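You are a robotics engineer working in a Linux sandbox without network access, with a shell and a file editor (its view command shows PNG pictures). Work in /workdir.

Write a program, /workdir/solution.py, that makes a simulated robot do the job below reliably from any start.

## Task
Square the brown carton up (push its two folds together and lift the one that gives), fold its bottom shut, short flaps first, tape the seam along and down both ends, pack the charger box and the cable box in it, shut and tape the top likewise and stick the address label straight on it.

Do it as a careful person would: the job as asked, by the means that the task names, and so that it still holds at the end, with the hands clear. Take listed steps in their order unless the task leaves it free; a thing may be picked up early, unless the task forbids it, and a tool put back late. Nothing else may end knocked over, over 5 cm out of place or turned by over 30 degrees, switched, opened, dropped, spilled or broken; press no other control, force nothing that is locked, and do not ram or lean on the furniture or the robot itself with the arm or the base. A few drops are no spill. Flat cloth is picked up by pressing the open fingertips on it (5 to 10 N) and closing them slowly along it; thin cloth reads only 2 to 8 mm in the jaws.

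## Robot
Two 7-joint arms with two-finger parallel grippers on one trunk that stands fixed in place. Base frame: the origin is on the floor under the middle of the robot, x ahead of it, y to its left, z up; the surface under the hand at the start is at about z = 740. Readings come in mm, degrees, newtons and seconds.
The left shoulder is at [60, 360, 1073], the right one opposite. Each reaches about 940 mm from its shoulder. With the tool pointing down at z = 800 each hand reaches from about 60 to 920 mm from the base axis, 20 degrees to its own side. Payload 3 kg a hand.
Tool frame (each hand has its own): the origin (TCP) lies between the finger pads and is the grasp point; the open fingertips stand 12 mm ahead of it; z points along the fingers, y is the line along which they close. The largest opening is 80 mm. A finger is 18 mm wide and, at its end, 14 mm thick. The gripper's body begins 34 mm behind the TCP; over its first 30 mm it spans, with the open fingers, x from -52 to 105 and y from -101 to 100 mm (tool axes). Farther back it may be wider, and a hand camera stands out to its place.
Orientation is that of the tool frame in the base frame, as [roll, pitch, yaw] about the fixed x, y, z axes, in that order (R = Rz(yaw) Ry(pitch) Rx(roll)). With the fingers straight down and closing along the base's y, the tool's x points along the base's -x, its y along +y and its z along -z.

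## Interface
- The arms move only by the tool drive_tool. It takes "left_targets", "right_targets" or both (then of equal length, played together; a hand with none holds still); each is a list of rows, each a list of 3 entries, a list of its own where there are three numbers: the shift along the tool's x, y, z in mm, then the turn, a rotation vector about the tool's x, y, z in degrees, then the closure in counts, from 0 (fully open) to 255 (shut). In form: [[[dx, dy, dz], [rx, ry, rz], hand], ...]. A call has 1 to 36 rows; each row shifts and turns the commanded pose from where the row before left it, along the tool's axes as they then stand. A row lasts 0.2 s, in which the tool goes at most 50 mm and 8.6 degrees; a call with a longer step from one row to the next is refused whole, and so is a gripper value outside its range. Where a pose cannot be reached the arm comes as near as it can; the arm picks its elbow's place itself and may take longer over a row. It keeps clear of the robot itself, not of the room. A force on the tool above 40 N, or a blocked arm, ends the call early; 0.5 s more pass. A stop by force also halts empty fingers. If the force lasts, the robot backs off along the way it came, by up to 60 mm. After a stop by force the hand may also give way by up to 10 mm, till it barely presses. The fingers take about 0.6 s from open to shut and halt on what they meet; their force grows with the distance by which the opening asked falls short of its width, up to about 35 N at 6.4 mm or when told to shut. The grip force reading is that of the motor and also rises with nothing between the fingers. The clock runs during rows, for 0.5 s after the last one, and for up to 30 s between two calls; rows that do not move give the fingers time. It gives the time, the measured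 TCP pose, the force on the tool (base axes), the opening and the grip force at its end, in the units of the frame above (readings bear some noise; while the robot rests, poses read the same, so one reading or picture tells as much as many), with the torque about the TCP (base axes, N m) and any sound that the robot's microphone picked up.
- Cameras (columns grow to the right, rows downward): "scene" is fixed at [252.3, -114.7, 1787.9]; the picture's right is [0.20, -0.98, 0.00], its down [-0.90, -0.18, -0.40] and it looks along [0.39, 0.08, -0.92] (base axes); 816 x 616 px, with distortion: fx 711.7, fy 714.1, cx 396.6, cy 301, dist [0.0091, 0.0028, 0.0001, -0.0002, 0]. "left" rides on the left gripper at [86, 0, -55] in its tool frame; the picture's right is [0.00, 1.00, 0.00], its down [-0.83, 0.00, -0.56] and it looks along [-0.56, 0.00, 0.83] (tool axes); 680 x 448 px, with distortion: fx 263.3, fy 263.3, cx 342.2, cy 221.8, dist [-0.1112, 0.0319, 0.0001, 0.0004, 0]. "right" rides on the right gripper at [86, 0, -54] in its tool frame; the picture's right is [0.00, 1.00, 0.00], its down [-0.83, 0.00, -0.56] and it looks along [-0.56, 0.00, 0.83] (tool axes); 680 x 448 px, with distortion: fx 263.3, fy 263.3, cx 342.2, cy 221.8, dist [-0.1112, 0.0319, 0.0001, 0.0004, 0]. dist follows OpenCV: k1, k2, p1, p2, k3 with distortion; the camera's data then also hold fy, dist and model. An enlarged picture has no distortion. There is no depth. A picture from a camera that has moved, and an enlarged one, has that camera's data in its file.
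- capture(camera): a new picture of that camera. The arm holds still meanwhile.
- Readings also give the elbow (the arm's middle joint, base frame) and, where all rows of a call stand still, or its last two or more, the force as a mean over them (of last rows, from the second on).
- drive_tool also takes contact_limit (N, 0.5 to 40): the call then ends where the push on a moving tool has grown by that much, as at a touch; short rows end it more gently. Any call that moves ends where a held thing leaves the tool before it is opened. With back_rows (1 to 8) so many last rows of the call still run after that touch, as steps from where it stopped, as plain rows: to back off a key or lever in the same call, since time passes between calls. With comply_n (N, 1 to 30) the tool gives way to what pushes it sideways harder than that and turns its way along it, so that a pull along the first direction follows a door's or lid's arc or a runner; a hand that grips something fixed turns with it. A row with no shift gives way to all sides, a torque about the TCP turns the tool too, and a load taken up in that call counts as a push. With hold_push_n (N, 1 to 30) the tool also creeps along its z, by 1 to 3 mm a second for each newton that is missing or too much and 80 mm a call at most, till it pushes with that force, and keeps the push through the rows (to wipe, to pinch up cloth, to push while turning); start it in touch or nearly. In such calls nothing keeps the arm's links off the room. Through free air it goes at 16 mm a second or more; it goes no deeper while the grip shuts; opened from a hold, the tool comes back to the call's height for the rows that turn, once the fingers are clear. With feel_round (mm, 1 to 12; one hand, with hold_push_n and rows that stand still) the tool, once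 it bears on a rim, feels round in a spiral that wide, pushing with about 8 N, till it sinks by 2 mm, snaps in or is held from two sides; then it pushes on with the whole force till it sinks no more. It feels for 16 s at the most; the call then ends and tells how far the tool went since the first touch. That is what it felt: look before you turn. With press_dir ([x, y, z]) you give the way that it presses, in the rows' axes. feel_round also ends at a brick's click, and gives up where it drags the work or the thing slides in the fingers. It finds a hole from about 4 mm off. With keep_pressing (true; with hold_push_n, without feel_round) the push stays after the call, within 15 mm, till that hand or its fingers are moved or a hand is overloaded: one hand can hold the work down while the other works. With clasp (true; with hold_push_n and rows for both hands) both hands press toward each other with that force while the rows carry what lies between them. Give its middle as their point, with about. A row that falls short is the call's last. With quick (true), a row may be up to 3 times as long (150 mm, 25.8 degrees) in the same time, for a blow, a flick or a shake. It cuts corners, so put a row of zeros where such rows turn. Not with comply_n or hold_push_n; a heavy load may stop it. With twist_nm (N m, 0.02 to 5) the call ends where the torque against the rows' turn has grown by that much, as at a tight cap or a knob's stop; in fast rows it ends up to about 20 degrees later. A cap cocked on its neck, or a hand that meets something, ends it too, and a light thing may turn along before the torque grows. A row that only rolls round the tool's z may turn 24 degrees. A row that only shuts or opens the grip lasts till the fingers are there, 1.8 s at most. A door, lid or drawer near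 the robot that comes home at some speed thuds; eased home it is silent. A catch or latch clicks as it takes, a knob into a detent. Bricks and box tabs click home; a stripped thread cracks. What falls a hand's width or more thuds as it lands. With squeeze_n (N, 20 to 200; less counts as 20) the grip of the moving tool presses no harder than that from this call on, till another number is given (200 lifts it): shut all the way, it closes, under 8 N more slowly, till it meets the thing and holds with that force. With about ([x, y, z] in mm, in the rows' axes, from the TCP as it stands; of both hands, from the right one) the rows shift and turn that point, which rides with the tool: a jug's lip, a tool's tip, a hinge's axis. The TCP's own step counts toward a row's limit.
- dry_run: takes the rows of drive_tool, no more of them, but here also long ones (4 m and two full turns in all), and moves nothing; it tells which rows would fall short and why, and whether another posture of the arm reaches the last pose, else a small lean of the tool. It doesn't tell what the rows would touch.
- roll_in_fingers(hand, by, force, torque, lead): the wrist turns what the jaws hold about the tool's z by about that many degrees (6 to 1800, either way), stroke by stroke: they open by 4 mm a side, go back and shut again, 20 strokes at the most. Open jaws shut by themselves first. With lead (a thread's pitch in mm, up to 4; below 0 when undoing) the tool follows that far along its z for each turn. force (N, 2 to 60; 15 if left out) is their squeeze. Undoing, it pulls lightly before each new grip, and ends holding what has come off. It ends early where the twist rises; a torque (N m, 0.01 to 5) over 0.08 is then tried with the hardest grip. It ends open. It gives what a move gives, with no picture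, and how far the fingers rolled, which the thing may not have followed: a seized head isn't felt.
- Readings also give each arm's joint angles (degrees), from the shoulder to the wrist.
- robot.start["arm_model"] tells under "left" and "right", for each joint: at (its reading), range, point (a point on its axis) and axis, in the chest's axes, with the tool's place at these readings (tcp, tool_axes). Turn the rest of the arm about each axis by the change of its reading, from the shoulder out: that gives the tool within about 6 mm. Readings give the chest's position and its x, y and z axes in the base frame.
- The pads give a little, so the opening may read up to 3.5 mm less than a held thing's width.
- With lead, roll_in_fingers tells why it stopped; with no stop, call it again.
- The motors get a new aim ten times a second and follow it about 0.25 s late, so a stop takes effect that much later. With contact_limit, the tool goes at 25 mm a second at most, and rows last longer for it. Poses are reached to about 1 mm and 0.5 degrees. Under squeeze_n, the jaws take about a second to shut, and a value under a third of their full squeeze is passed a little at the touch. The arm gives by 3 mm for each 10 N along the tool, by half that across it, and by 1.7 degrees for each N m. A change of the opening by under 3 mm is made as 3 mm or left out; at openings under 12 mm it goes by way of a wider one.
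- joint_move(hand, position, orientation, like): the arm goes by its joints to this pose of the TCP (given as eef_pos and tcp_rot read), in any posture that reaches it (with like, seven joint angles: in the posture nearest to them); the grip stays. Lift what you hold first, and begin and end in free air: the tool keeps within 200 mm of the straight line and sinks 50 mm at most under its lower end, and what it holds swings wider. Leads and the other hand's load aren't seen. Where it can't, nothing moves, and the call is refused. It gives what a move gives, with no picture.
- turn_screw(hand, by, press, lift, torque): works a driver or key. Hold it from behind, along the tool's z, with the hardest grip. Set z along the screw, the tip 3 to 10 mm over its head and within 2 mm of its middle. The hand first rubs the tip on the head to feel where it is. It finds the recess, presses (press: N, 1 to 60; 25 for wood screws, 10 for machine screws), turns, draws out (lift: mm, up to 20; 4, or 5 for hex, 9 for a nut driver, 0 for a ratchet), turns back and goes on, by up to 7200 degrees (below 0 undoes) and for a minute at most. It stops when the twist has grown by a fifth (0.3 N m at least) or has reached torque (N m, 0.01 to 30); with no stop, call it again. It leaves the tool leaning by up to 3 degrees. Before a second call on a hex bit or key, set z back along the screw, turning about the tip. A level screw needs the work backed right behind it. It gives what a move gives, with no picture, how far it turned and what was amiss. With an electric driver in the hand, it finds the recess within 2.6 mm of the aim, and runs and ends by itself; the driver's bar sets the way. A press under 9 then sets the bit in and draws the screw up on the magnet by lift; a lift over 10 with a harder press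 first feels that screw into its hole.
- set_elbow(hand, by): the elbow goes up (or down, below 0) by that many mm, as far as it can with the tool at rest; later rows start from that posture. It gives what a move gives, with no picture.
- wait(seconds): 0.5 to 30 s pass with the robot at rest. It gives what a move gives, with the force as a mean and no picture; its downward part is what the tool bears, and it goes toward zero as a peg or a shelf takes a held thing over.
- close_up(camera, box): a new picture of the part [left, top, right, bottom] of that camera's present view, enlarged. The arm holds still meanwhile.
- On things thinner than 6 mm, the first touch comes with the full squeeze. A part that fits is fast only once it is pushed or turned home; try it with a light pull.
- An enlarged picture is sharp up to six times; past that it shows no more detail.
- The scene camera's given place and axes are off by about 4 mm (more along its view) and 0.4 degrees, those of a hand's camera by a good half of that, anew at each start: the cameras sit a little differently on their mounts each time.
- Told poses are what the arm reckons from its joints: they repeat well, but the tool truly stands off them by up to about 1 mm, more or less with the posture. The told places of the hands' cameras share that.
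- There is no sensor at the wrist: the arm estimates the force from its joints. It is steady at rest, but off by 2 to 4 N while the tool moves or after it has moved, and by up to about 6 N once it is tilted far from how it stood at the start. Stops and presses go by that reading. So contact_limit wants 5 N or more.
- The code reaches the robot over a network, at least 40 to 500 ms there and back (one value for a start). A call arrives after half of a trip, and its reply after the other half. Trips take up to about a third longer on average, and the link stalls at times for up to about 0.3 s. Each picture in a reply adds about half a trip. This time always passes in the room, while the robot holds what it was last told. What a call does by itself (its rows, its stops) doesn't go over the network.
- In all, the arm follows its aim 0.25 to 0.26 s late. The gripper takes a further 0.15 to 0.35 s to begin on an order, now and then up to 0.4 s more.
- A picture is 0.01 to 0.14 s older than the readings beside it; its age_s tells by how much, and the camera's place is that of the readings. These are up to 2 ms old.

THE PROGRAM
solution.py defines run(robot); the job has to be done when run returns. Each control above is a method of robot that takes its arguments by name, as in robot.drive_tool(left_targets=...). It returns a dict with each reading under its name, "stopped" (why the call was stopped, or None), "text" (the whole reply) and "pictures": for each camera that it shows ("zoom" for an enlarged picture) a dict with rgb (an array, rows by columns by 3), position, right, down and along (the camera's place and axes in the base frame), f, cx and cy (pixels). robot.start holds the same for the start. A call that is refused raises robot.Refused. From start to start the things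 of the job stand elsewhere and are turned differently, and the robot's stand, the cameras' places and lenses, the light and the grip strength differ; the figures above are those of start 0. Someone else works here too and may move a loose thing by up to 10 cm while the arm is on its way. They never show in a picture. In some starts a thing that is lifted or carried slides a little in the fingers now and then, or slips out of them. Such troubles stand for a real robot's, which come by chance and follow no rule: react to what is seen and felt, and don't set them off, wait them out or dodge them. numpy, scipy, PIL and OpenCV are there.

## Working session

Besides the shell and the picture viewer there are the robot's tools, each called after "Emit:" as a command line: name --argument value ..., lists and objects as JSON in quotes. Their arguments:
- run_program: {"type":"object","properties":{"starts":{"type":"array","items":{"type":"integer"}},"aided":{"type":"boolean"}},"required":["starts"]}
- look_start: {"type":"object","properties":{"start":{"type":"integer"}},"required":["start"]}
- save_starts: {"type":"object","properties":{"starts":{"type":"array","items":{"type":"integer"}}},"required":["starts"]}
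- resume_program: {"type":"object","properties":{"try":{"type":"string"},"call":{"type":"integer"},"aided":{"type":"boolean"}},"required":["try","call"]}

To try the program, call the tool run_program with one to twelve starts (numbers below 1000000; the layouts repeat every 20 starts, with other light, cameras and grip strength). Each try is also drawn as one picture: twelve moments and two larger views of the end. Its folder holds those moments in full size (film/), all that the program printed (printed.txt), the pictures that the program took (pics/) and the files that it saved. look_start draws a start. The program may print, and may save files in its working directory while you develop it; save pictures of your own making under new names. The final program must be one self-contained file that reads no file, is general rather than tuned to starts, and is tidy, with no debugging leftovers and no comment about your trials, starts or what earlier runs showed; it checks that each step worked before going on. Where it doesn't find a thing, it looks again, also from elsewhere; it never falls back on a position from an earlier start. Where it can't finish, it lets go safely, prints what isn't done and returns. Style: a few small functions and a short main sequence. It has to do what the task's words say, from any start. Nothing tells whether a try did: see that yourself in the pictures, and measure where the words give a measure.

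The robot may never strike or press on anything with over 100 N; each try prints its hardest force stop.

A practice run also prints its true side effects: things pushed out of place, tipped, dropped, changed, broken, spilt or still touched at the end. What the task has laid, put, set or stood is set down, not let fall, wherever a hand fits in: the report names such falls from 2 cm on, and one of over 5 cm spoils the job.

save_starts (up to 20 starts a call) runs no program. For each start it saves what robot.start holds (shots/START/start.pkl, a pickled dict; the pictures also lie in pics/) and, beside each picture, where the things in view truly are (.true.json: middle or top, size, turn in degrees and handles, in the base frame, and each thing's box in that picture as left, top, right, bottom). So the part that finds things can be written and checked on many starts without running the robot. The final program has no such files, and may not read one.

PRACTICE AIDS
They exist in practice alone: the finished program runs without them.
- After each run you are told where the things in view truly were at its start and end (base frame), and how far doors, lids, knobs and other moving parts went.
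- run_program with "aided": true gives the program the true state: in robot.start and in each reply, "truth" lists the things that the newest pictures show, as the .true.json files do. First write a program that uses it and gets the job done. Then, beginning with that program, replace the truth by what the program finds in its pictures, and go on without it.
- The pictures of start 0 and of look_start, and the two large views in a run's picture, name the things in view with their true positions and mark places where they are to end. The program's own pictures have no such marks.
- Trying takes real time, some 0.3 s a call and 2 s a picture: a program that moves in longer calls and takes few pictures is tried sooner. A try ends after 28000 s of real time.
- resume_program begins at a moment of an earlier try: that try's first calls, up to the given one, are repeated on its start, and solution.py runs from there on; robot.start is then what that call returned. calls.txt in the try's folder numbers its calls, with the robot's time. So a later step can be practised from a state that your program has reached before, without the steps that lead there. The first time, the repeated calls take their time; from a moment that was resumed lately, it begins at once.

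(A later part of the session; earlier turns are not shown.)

```bash
cd /workdir/dev; ls; wc -l p/*.py; cat build.sh; cat p/1_base.py
```

```text
aik.py
build.sh
col.py
e1.py
e2.py
e3.py
e4.py
e4_flaps.py
e4_tape.py
e5.py
e_056.py
e_056b.py
e_056c.py
e_057.py
e_057b.py
e_057c.py
e_057d.py
ed.py
geo.py
gfit.py
kin.py
lay.py
lg.sh
lib.py
lib0.py
looks.py
mk.py
mock.py
mock2.py
mont.py
p
p_bak_054
p_bak_055
p_bak_057
p_bak_059
p_bak_060
p_bak_065
p_bak_067
res.sh
showpk.py
sq.py
st.py
t1.py
t10.py
t11.py
t12.py
t13.py
t14.py
t15.py
t16.py
t17.py
t18.py
t19.py
t2.py
t20.py
t21.py
t22.py
t23.py
t24.py
t25.py
t26.py
t27.py
t28.py
t29.py
t3.py
t30.py
t31.py
t32.py
t33.py
t34.py
t35.py
t36.py
t37.py
t4.py
t5.py
t6.py
t7.py
t8.py
t9.py
t9.txt
tops.py
vshow.py
vtest.py
  285 p/1_base.py
  309 p/2_see.py
   58 p/2_truth.py
  693 p/3_steps.py
   46 p/4_main.py
   83 p/5_dev.py
    0 p/6_peek.py
   83 p/7_all.py
   50 p/x1.py
   50 p/x1_keep.py
   20 p/x2.py
   42 p/x3.py
   26 p/x4.py
   26 p/x5.py
   33 p/x6.py
   41 p/x7.py
   31 p/x8.py
 1876 total
#!/bin/bash
# build.sh [main file] [dev file]
cd /workdir/dev/p
cat 5_dev.py 6_peek.py > 7_all.py
cat 1_base.py 2_see.py 3_steps.py ${1:-4_main.py} ${2-7_all.py} > /workdir/solution.py
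python -m py_compile /workdir/solution.py && wc -l /workdir/solution.py
"""Squares up, tapes, packs, shuts and labels the brown carton.

Lengths are in mm, angles in degrees, forces in N, all in the base frame.
A pose is a pair (position of the TCP, rotation matrix of the tool).
"""
import itertools
from contextlib import suppress

import cv2
import numpy as np
from scipy.optimize import minimize
from scipy.spatial.transform import Rotation

X, Y, Z = np.eye(3)
HANDS = {'left': 1, 'right': -1}
TABLE = 740.0
DOWN = np.diag([-1.0, 1.0, -1.0])
HOME = {'left': np.array([430.0, 330.0, 1120.0]), 'right': np.array([430.0, -380.0, 1120.0])}
EASY_POSTURE = [0, -30, 0, 145, 0, 65, 0]

# The carton: half its inner length and width, its card, its flaps, and how far the
# hinges of the long and the short flaps lie from the middle of the walls.
HALF_LENGTH, HALF_WIDTH, CARD, FLAP = 100.0, 70.0, 3.0, 71.0
LONG_HINGE, SHORT_HINGE = 50.5, 47.0
BOTTOM_UP, TOP_UP = LONG_HINGE + FLAP - 0.7, LONG_HINGE + CARD  # height of the walls' middle
BOXES = {'charger': (85.0, 52.0, 36.0), 'cable': (100.0, 48.0, 26.0)}
GUN_GRIP, GUN_NOSE = (-44.0, -16.0, 27.0), (147.0, -61.0, 0.0)  # in the frame of the lying gun
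ON_EDGE, ON_END = (90,), (270,)  # the shapes of a gun and of a box that have fallen and stand upright
CAMERA = np.array([86.0, 0.0, -55.0])  # in the tool frame
ROLLER, ROLLER_RADIUS = np.array([-186.0, -35.5, 0.0]), 11.0  # in the tool frame
LABEL_LENGTH, LABEL_WIDTH, LABEL_TAB, FEEDER_HEIGHT = 114.0, 76.0, 37.0, 75.0


class Hitch(Exception):
    """A step did not go as it should."""


class OutOfReach(Hitch):
    """A hand fell well short of its pose."""


# ---------------------------------------------------------------- geometry

def sin(angle):
    return np.sin(np.radians(angle))


def cos(angle):
    return np.cos(np.radians(angle))


def wrap(angle, period=360):
    return (angle + period / 2) % period - period / 2


def heading(angle):
    return np.array([cos(angle), sin(angle), 0.0])


def spin(axis, angle):
    return Rotation.from_rotvec(np.asarray(axis) * angle, degrees=True).as_matrix()


def turn_between(start, end):
    return Rotation.from_matrix(start.T @ end).as_rotvec(degrees=True)


def tool_pose(point, fingers, camera, at=(0, 0, 0)):
    """The pose with the tool's z and x along the given ways and its point `at` on `point`."""
    side = np.cross(fingers, camera)
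    side /= np.linalg.norm(side)
    axes = np.column_stack([np.cross(side, fingers), side, fingers])
    return point - axes @ at, axes


def shifted(pose, by):
    return pose[0] + by, pose[1]


def reach(hand, point):
    """How far a point lies from a shoulder, seen from above."""
    return np.hypot(point[0] - 60, point[1] - 360 * HANDS[hand])


def lean_and_roll(hand, axes):
    """Splits a tool's turn from DOWN into a lean and a roll (camera inward is positive)."""
    across = np.cross(-Z, axes[:, 2])
    size = np.linalg.norm(across)
    lean = across / max(size, 1e-9) * np.degrees(np.arctan2(size, -axes[2, 2]))
    camera = spin(lean, -1) @ axes[:, 0]
    return lean, np.degrees(np.arctan2(-HANDS[hand] * camera[1], -camera[0]))


class Place:
    """Where a thing stands on the table: u is its long way, v points to the left of that.

    `shape` holds angles: a tube's corner, an open carton's long and short flaps, or how far
    a small thing has tipped over about its long way.
    """

    def __init__(self, x, y, yaw, *shape):
        self.x, self.y, self.yaw, self.shape = x, y, yaw, shape
        self.u, self.v = heading(yaw), heading(yaw + 90)

    def at(self, along=0.0, across=0.0, up=0.0):
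        return np.array([self.x, self.y, TABLE + up]) + along * self.u + across * self.v

    def distance(self, other):
        return np.hypot(self.x - other.x, self.y - other.y)

    def is_at(self, other, mm, degrees):
        return self.distance(other) < mm and abs(wrap(self.yaw - other.yaw)) < degrees

    def tipped(self):
        return self.shape[0] > 0

    def gapes(self):
        return bool(self.shape) and self.shape[0] < 28

    def shaped(self, *shape):
        return Place(self.x, self.y, self.yaw, *shape)

    def moved(self, by):
        return Place(self.x + by[0], self.y + by[1], self.yaw, *self.shape)

    def turned(self, by):
        return Place(self.x, self.y, self.yaw + by, *self.shape)

    def facing(self, yaw):
        """The same place of a thing with like ends, with u the way that is nearer to yaw."""
        return self.turned(yaw - self.yaw + wrap(self.yaw - yaw, 180))


# Where the work is done: in easy reach of both arms, in front of the things at the back.
FLAT_STATION = Place(468, -110, -103)
FLAP_STATION = Place(505, -40, 80)
TAPE_STATION = Place(522, -30, -8)
LABEL_STATION = Place(490, -130, 0)
LEFT_SIDING, RIGHT_SIDING = Place(490, 90, -8), Place(505, -165, 80)  # clear of a fallen gun or box
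GUN_STATION = Place(545, -410, 0, 0)
PARKING = (Place(425, 245, 180, 0), Place(550, 245, 180, 0))
CLEAR_OF_FEEDER = -38 * X  # the left hand sticks out toward the label feeder as it turns the carton
HOLD = -55.0  # where along the seam the left hand holds the flaps down
ASIDE = 22.0  # how far to the side of the seam the label's middle goes


# ---------------------------------------------------------------- arms

class Arms:
    """Drives both hands along poses and keeps the last readings."""

    def __init__(self, robot):
        self.robot, self.reply, self.heard = robot, robot.start, ''
        self.aim = {hand: self.pose(hand) for hand in HANDS}
        self.gap = {hand: 80.0 for hand in HANDS}
        self.camera_offset = {hand: np.zeros(3) for hand in HANDS}
        self.table_tone = {}  # for each hand's camera
        self.put_back = {}  # for each hand: how to set down what it took last

    def pose(self, hand):
        axes = Rotation.from_euler('xyz', self.reply[hand + '_tcp_rot'], degrees=True)
        return np.array(self.reply[hand + '_eef_pos']), axes.as_matrix()

    def opening(self, hand):
        return self.reply[hand + '_opening']

    def lift(self, hand):
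        """The upward force on a hand."""
        return self.reply[hand + '_force'][2]

    def holds(self, hand):
        return self.gap[hand] == 0 and self.opening(hand) > 12

    def move(self, left=None, right=None, step=45.0, turn=8.0, rest=0, gap=None, **options):
        """Goes through a pose or a list of poses for each hand named, the hands in step."""
        paths = {hand: [self.aim[hand]] + (path if isinstance(path, list) else [path])
                 for hand, path in zip(HANDS, (left, right)) if path}
        rows = {hand: [] for hand in paths}
        for leg in range(1, max(map(len, paths.values()))):
            ends = {hand: (path + path[-1:] * leg)[leg - 1:leg + 1] for hand, path in paths.items()}
            count = int(np.ceil(max(max(np.linalg.norm(b[0] - a[0]) / step,
                                        np.linalg.norm(turn_between(a[1], b[1])) / turn, 0.5)
                                    for a, b in ends.values())))
            for hand, (a, b) in ends.items():
                rows[hand] += [(a[0] + (b[0] - a[0]) * part, a[1] @ spin(turn_between(a[1], b[1]), part))
                               for part in np.arange(1, count + 1) / count]
        for hand in rows:
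            rows[hand] += rows[hand][-1:] * rest
            self.gap[hand] = self.gap[hand] if gap is None else gap
        for first in range(0, len(rows[hand]), 36):
            self.drive({hand: poses[first:first + 36] for hand, poses in rows.items()}, dict(options))

    def drive(self, rows, order):
        """One call of drive_tool."""
        for hand, poses in rows.items():
            closure = int(round(255 * (1 - self.gap[hand] / 80)))
            order[hand + '_targets'] = [
                [(a[1].T @ (b[0] - a[0])).tolist(), turn_between(a[1], b[1]).tolist(), closure]
                for a, b in zip([self.aim[hand]] + poses, poses)]
        self.reply = self.robot.drive_tool(**order)
        self.aim.update({hand: poses[-1] for hand, poses in rows.items()})
        lines = self.reply['text'].split('\n')
        self.heard += ' '.join(line for line in lines if line.startswith('heard'))
        if self.reply['stopped']:
            self.aim = {hand: self.pose(hand) for hand in HANDS}
            raise Hitch(self.reply['stopped'])
        short = [hand for hand in rows if any(line.startswith(hand) and 'short by' in line for line in lines)]
        self.aim.update({hand: self.pose(hand) for hand in short})
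        for hand in short:
            (point, axes), wanted = self.aim[hand], rows[hand][-1]
            if np.linalg.norm(wanted[0] - point) > 12 or np.linalg.norm(turn_between(wanted[1], axes)) > 10:
                raise OutOfReach(f'the {hand} hand cannot reach')

    def fly(self, gap=None, step=45.0, **goals):
        """Goes through free air, each wrist rolling the way round that its joint allows."""
        ends, count = {}, 1
        for hand, (point, axes) in goals.items():
            lean, roll = lean_and_roll(hand, self.aim[hand][1])
            joint = self.reply[hand + '_joint angles'][6]
            start = np.r_[self.aim[hand][0], lean, joint + wrap(roll - joint)]
            lean, roll = lean_and_roll(hand, axes)
            way = np.r_[point, lean, wrap(roll + 55) - 55] - start
            ends[hand] = start, way
            count = max(count, np.linalg.norm(way[:3]) / step, np.linalg.norm(way[3:]) / 7.9)
        parts = np.linspace(0, 1, int(np.ceil(count)) + 1)[1:, None]
        self.move(gap=gap, **{
            hand: [(s[:3], spin(s[3:6], 1) @ spin(Z, HANDS[hand] * s[6]) @ DOWN) for s in start + parts * way]
            for hand, (start, way) in ends.items()})

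    def both(self, pairs, **how):
        """Moves through a list of (left pose, right pose)."""
        self.move(left=[pair[0] for pair in pairs], right=[pair[1] for pair in pairs], **how)

    def jaws(self, hand, gap, **options):
        self.move(gap=gap, rest=4, **{hand: self.aim[hand]}, **options)

    def lower(self, hand, pose, slowly=45.0):
        """Comes down on a pose, the last part by feel. Tells how far above it the hand met something."""
        self.move(step=30, rest=1, **{hand: shifted(pose, slowly * Z)})
        try:
            self.move(contact_limit=10, step=5, **{hand: pose})
        except Hitch as stop:
            if 'as was asked' not in str(stop):
                raise
            self.aim[hand] = shifted(pose, (self.aim[hand][0][2] - pose[0][2]) * Z)
        return self.aim[hand][0][2] - pose[0][2]

    def home(self, *hands):
        """Draws the hands back, and resets an arm that is off its aim or whose joints have crept."""
        with suppress(OutOfReach):
            self.fly(**{hand: (HOME[hand], DOWN) for hand in hands or HANDS})
        for hand in hands or HANDS:
            if (np.abs(np.subtract(self.reply[hand + '_joint angles'], EASY_POSTURE)).max() > 28
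                    or np.linalg.norm(self.pose(hand)[0] - HOME[hand]) > 2.5):
                self.reply = self.robot.joint_move(hand=hand, position=HOME[hand].tolist(),
                                                   orientation=[180, 0, 180], like=EASY_POSTURE)
                self.aim[hand] = HOME[hand], DOWN

    def withdraw(self):
        """Backs the hands off whatever they touch, sets down what they hold and draws them back."""
        self.reply = self.robot.wait(seconds=1)
        for hand in sorted(HANDS, key=lambda name: -self.aim[name][0][2]):
            for action in (self.back_off, self.set_down, self.let_go, self.home):
                with suppress(Hitch, self.robot.Refused):
                    action(hand)

    def back_off(self, hand):
        point, axes = self.aim[hand]
        if self.opening(hand) < 12:
            self.jaws(hand, 20)
        point = point + 10 * Z - (25 * axes[:, 2] if axes[2, 2] > -0.45 else 0)
        self.move(step=20, **{hand: [(point, axes), (np.maximum(point, [0, -np.inf, TABLE + 280]), axes)]})

    def set_down(self, hand):
        if self.holds(hand):
            self.put_back[hand]()

    def let_go(self, hand):
        """What could not be put back is lowered where it is, till it touches something."""
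        if self.holds(hand):
            point, axes = self.aim[hand]
            while point[2] > TABLE + 25 and self.lower(hand, (point := point - 20 * Z, axes), 20) < 1:
                pass
            self.jaws(hand, 80)
            self.back_off(hand)
```

```bash
cd /workdir/dev; cat p/2_see.py
```

```text
# ---------------------------------------------------------------- seeing

FINGER_ROW = 282  # below this row a hand's camera sees its own fingers
# For each kind of thing: its colour, the height to aim at, the distance and slant to look from.
KINDS = {'flat': ('card', 8, 470, 19), 'tube': ('card', 90, 470, 36), 'open': ('card', 50, 440, 19),
         'shut': ('card', 40, 400, 19), 'gun': ('red', 40, 370, 19), 'label': ('white', 75, 240, 19),
         'charger': ('blue', 25, 280, 19), 'cable': ('orange', 20, 280, 19)}
SHAPES = {'tube': [(90,), (50,), (10,)], 'gun': [(0,), (180,)],
          **dict.fromkeys(BOXES, [(0,), (90,), ON_END])}


def block(along, across, up):
    return np.array(list(itertools.product(along, across, up)), float)


def box_size(name, box):
    length, width, height = BOXES[name]
    if box.shape == ON_END:
        return height, width, length
    return (length, height, width) if box.tipped() else (length, width, height)


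def outline(kind, place, middle):
    """The convex parts of a thing, each as its corners (along, across, up)."""
    length, width, span, shape = HALF_LENGTH + CARD, HALF_WIDTH + CARD, LONG_HINGE + FLAP, place.shape
    if kind == 'flat':
        return [block((-170, 170), (-span + 1, span - 1), (0, 8))]
    if kind == 'tube':
        base = block((-length, length), (-span + 1, span - 1), [0])
        return [np.r_[base, base + [2 * HALF_WIDTH * cos(shape[0]), 0, 2 * width * sin(shape[0])]]]
    if kind == 'shut':
        return [block((-length, length), (-width, width), (0, middle + TOP_UP))]
    if kind == 'open':
        parts = [block((-length, length), (-width, width), (0, middle + SHORT_HINGE))]
        for angle, out, half, side, up in ((shape[0], Y, HALF_WIDTH, X * (HALF_LENGTH - CARD), LONG_HINGE),
                                           (shape[1], X, HALF_LENGTH, Y * (HALF_WIDTH - CARD), SHORT_HINGE)):
            parts += [np.array([on_flap(way * half + (middle + up) * Z + end * side, way, angle, radius, off)
                                for end, radius, off in block((-1, 1), (0, FLAP), (0, CARD))])
                      for way in (out, -out)]
        return parts
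    if kind == 'gun':
        ring = np.array([heading(angle) for angle in range(0, 360, 12)])
        handle = ring[:, [2, 0, 1]] * [0, 11.3, 18] + [0, -16, 29]
        hub = 35.5 * ring + [36, 8.5, 53]
        if place.tipped():
            return [part * [1, -1, 1] for part in (np.r_[handle - [149, 0, 5], handle - 26 * X], hub)]
        return [np.r_[handle - 152 * X, handle - 26 * X], hub]
    if kind == 'label':
        return [block((-LABEL_LENGTH / 2, LABEL_LENGTH / 2), (-LABEL_WIDTH / 2, LABEL_WIDTH / 2),
                      [middle + FEEDER_HEIGHT])]
    length, width, height = box_size(kind, place)
    return [block((-length / 2, length / 2), (-width / 2, width / 2), (middle, middle + height))]


class View:
    """A picture from a hand's camera, freed of distortion, with its colours told from the table's.

    Unless the table's tone is given, it is taken from the picture, and the part with the fingers is left out.
    """

    def __init__(self, picture, offset=0.0, tone=None):
        self.lens = np.array([[picture['f'], 0, picture['cx']], [0, picture['fy'], picture['cy']], [0, 0, 1]])
        self.eye = picture['position'] + offset
        self.axes = np.column_stack([picture['right'], picture['down'], picture['along']])
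        rgb = cv2.undistort(picture['rgb'], self.lens, picture['dist'])[:None if tone else FINGER_ROW]
        r, g, b = cv2.split(np.log(cv2.GaussianBlur(rgb.astype(np.float32), (0, 0), 0.7) + 4))
        table = b - r >= min(0.2, np.percentile(b - r, 90))
        self.tone = tone or [np.median(part[table]) for part in (r - g, b - g, g)]
        red, blue, light = (part - level for part, level in zip((r - g, b - g, g), self.tone))
        self.light, self.red = light, red
        clipped = rgb[..., 0] > 220
        self.masks = {'table': np.hypot(red, blue) < 0.13,
                      'card': (blue < -0.42) & (red < 0.76),
                      'red': (red > 0.62) & (red + 0.8 * blue > 0.42),
                      'orange': ((red > 0.6) | clipped & (blue < -0.64)) & (red + 0.8 * blue < 0.42),
                      'blue': blue - red > 0.3,
                      'white': (light > 0.3) & (blue < -0.08) & (blue > -0.4),
                      'shaded white': (light > 0.05) & (blue < -0.08) & (blue > -0.4)}

    def pixels(self, points):
        seen = (points - self.eye) @ self.axes @ self.lens.T
        return seen[..., :2] / np.maximum(seen[..., 2:], 1)

    def point(self, pixel, up):
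        ray = self.axes @ np.linalg.solve(self.lens, [*pixel, 1])
        return self.eye + ray * (TABLE + up - self.eye[2]) / ray[2]

    def draw(self, place, parts):
        canvas = np.zeros(self.light.shape, np.uint8)
        for part in parts:
            corners = self.pixels(place.at() + part @ np.array([place.u, place.v, Z]))
            hull = cv2.convexHull(np.round(16 * corners).astype(np.int32))
            cv2.fillConvexPoly(canvas, hull, 255, cv2.LINE_AA, 4)
        return canvas

    def silhouette(self, kind, place, middle):
        drawn = self.draw(place, outline(kind, place, middle))
        if kind == 'gun' and place.tipped():  # its grey side plate then lies on top
            return cv2.subtract(drawn, self.draw(place, [block((-39, 75), (-22, 32), [55])]))
        return drawn

    def sample(self, image, points):
        spots = self.pixels(points).astype(np.float32)
        return cv2.remap(image, spots, None, cv2.INTER_LINEAR, borderMode=cv2.BORDER_REPLICATE)

    def blobs(self, colour, join=True):
        """The largest patches of a colour, their holes filled; the gun's two red ones are joined."""
        mask = self.masks[colour].astype(np.uint8)
        solid = cv2.morphologyEx(mask, cv2.MORPH_OPEN, np.ones((3, 3)))
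        if colour in ('blue', 'orange'):  # takes in the thin, pale rims round the print
            solid = (mask if colour == 'blue' else self.red > 0.5) & cv2.dilate(solid, np.ones((11, 11)))
        if colour == 'card':
            solid = cv2.dilate(solid, cv2.getStructuringElement(cv2.MORPH_CROSS, (3, 3)))
        mask = cv2.morphologyEx(solid, cv2.MORPH_CLOSE, np.ones((5, 5)))
        contours = cv2.findContours(mask, cv2.RETR_EXTERNAL, cv2.CHAIN_APPROX_SIMPLE)[0]
        contours = sorted((c for c in contours if cv2.contourArea(c) > 150), key=cv2.contourArea, reverse=True)[:6]
        if colour not in ('card', 'red'):
            contours = [cv2.convexHull(contour) for contour in contours]
        blobs = [cv2.drawContours(np.zeros_like(mask), [contour], -1, 255, cv2.FILLED) for contour in contours]
        return [blobs[0] | blobs[1]] if colour == 'red' and join and len(blobs) > 1 else blobs

    def centre(self, patch, up):
        sums = cv2.moments(patch)
        return self.point(np.array([sums['m10'], sums['m01']]) / max(sums['m00'], 1), up)[:2]

    def support(self, kind, place, middle):
        """How many more pixels within the thing's outline at this place have its colour than the table's."""
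        drawn = self.silhouette(kind, place, middle) > 127
        return self.masks[KINDS[kind][0]][drawn].sum() - self.masks['table'][drawn].sum()

    def has_inside(self, name, box, carton, floor):
        """Whether a good part of a box shows within the walls of the open carton."""
        length, width, height = box_size(name, box)
        inside, lid = (self.draw(carton, [block((-a, a), (-b, b), [floor + height])]) > 127
                       for a, b in ((HALF_LENGTH, HALF_WIDTH), (width / 2, length / 2)))
        return (inside & self.masks[KINDS[name][0]] & (self.light > -1.1)).sum() > 0.35 * lid.sum()

    def find(self, kind, guess=Place(0, 0, 0), middle=0.0):
        """The place where the thing's outline best covers a patch of its colour, or None."""
        colour, up = KINDS[kind][:2]
        period = 360 if kind == 'gun' else 180

        def drawn(numbers):
            return self.silhouette(kind, Place(*numbers), middle)

        def misfit(numbers, blob):
            difference = cv2.blur(cv2.subtract(drawn(numbers), blob, dtype=cv2.CV_32F), (7, 7))
            return cv2.norm(difference, cv2.NORM_L2SQR) / cv2.norm(blob, cv2.NORM_L2SQR)

        def centred(spot, *angles):
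            numbers = np.r_[spot, angles]
            for _ in range(3):
                numbers[:2] += np.clip(spot - self.centre(drawn(numbers), up + middle), -80, 80)
            return numbers

        def refined(numbers, blob, sizes):
            free, fixed = np.split(numbers, [5 if colour == 'card' else 3])
            for size in sizes:
                free = minimize(lambda trial: misfit(np.r_[trial, fixed], blob), free, method='Nelder-Mead', options={
                    'initial_simplex': free + size * np.eye(len(free) + 1, len(free)),
                    'xatol': size / 20, 'fatol': 1, 'maxfev': 200}).x
            return misfit(np.r_[free, fixed], blob), (*free, *fixed)

        fits, blobs = [], self.blobs(colour) + (self.blobs('shaded white') if colour == 'white' else [])
        if colour in ('white', 'orange'):  # a piece of floor or tape may look right where the picture cuts it
            blobs = [blob for blob in blobs if blob.sum() == blob[1:-1, 1:-1].sum()]
        if colour == 'orange':  # and so may the tape that is drawn on the board at the back
            blobs = [blob for blob in blobs if self.centre(blob, up) @ [1, -0.2] < 830]
        shapes = SHAPES.get(kind, [guess.shape])
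        if kind == 'open':
            shapes += [(angle, guess.shape[1]) for angle in (-40, 5, 55) if abs(angle - guess.shape[0]) > 25]
        for blob, shape in itertools.product(blobs, shapes):
            spot = self.centre(blob, up + middle)
            starts = [centred(spot, guess.yaw + wrap(turn, period), *shape) for turn in range(0, period, 12)]
            costs = [misfit(start, blob) for start in starts]
            fits += [(*refined(starts[i], blob, (20, 6)), blob) for i in {0, *np.argsort(costs)[:6 if kind == 'gun' else 1]}
                     if costs[i] < 1]
        least, numbers, blob = min(fits, key=lambda fit: fit[0], default=(1, (), None))
        if least > 0.3:
            return None
        if colour == 'card':  # the tape roll may adjoin the patch
            blob = blob & cv2.dilate(drawn(numbers), np.ones((19, 19)))
        least, numbers = refined(numbers, blob, (4, 2))
        if least > 0.1:
            return None
        return self.by_slits(Place(*numbers)) if kind == 'flat' else Place(*numbers)

    def gun_on_edge(self):
        """The place of the roll of a gun that does not lie flat, u pointing away from the handle, or None."""
        for handle in [self.centre(blob, 35) for blob in self.blobs('red', join=False)[:1]]:
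            for tape in self.blobs('orange'):
                way = self.centre(tape, 95) - handle
                if np.hypot(*way) < 300:
                    way /= np.hypot(*way)
                    back = min((self.point(pixel, 75)[:2] - handle) @ way for pixel in np.argwhere(tape.T)[::5])
                    return Place(*(handle + way * (back + 62)), np.degrees(np.arctan2(way[1], way[0])), *ON_EDGE)
        return None

    def by_slits(self, flat):
        """Turns the flat carton's u to the fold that gives: the dark slits between the flaps lie off the other way."""
        def light(slit):
            points = block(np.arange(-8, 9) + slit, np.r_[-112:-58:3, 60:114:3], [8]) @ [flat.u, flat.v, Z]
            return self.sample(self.light, (flat.at() + points).reshape(17, -1, 3)).mean(axis=1)

        return Place(flat.x, flat.y, flat.yaw + (0 if np.ptp(light(-30)) > np.ptp(light(30)) else 180))


def view_pose(hand, point, distance, slant=19, side=0):
    """A pose from which the hand's camera sees the point: from the robot, or turned to its own side."""
    lean = max(slant - 19, np.interp(reach(hand, point), [620, 820], [0, 18]))
    ahead = heading(-HANDS[hand] * side)
    eye = point + distance * (Z * cos(lean + 19) - ahead * sin(lean + 19))
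    return tool_pose(eye, ahead * sin(lean) - Z * cos(lean), -ahead, CAMERA)


def snap(arms, hand, close=False):
    picture = arms.robot.capture(camera=hand)['pictures'][hand]
    view = View(picture, arms.pose(hand)[1] @ arms.camera_offset[hand], arms.table_tone[hand] if close else None)
    arms.table_tone[hand] = view.tone
    return view


def look(arms, hand, kind, guess, middle=0.0, farther=0.0, side=0):
    _, up, distance, slant = KINDS[kind]
    with suppress(OutOfReach):
        arms.fly(**{hand: view_pose(hand, guess.at(up=up + middle), distance + farther, slant, side)})
    view = snap(arms, hand)
    return view.find(kind, guess, middle) or (view.gun_on_edge() if kind == 'gun' else None)


def locate(arms, hand, kind, guess, middle=0.0):
    """Finds a thing from close above; if it is not where it was, looks from farther off and from elsewhere."""
    farther = max(540 - KINDS[kind][2], 100)
    wider = [(guess, farther, 0), (guess, farther, 70)]
    wider += [(Place(x, y * HANDS[hand], guess.yaw, *guess.shape), farther, 0)
              for x, y in ((480, 300), (700, 300), (580, 0))]
    for _ in range(6):
        found = look(arms, hand, kind, guess, middle)
        close = found and found.distance(guess) < 45
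        while wider and not found:
            spot, farther, side = wider.pop(0)
            found = look(arms, hand, kind, spot, middle, farther, side)
        if not found:
            break
        guess = found
        if close:
            return guess
    raise Hitch(f'nothing of the kind "{kind}" is to be seen')


def confirm(arms, hands, kind, place, middle=0.0):
    """Makes sure, with the hands at a thing, that no other place nearby agrees better with what they see."""
    views = [snap(arms, hand, close=True) for hand in hands]
    nearby = [place.moved(far * heading(way)) for far in (30, 60, 90) for way in range(0, 360, 30)]
    here, *elsewhere = (sum(view.support(kind, spot, middle) for view in views) for spot in [place] + nearby)
    if here <= (0.9 if KINDS[kind][0] == 'card' else 0.7) * max(0, *elsewhere):
        raise Hitch(f'the "{kind}" thing is no longer where it was')


def survey(arms, seen):
    """Finds all five things roughly, with both hands' cameras."""
    found = {}
    for x, left, right in ((640, 110, -400), (740, 220, -300), (520, 30, -480)):
        arms.fly(left=view_pose('left', np.array([x, left, TABLE]), 540),
                 right=view_pose('right', np.array([x, right, TABLE]), 540))
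        views = {hand: snap(arms, hand) for hand in HANDS}
        for kind in ('flat', 'gun', 'label', 'charger', 'cable'):
            for hand in ('right', 'left') if kind in ('flat', 'gun') else HANDS:
                found[kind] = found.get(kind) or views[hand].find(kind)
        if all(found.values()):
            seen.update(found, carton=found['flat'], label=found['label'].facing(0))
            return arms.home('right')
    raise Hitch('not found: ' + ', '.join(kind for kind in found if not found[kind]))


def calibrate(arms, hand, flat):
    """Learns how the camera sits on its mount: its error turns with the hand, the carton stays."""
    places, turns = [], []
    for side in (100, 0):
        places.append(look(arms, hand, 'flat', flat, side=side))
        turns.append(arms.pose(hand)[1][:2, :2])
    if all(places):
        offset = np.linalg.solve(turns[0] - turns[1], (places[1].at() - places[0].at())[:2])
        if np.linalg.norm(offset) < 10:
            arms.camera_offset[hand][:2] += offset


def handle_angle(arms):
    """How far the held gun's handle has swung up toward the camera, judged by how wide it looks."""
    picture = arms.robot.capture(camera='right')['pictures']['right']
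    band = picture['rgb'][70:90, int(picture['cx'])::-1].astype(float)  # the half with the table behind it
    half = np.cumprod(band[..., 0] > 1.5 * band[..., 1:].max(axis=2), axis=1).sum(axis=1).mean()
    return np.degrees(np.arctan(0.64 - 0.145 * picture['f'] / max(half, 1)))


def tape_gaps(arms, carton, middle):
    """Looks from both ends, and counts how many of 20 spots on the seam and the end walls show no tape."""
    top, end, gaps = middle + TOP_UP, HALF_LENGTH + CARD, 0
    for way in (-1, 1):
        eye = carton.at(way * (end + 115), 0, top + 170)
        arms.fly(left=tool_pose(eye, -Z, way * X, CAMERA))
        view = snap(arms, 'left')
        spots = [(along, top) for along in range(5, 96, 15)] + [(end, top - down) for down in (16, 24, 32)]
        left, strip, right = view.sample(view.red, np.array(
            [[carton.at(way * along, across, up) for along, up in spots] for across in (48, 0, -48)]))
        gaps += np.sum(strip - (left + right) / 2 < 0.09)
    return gaps
```

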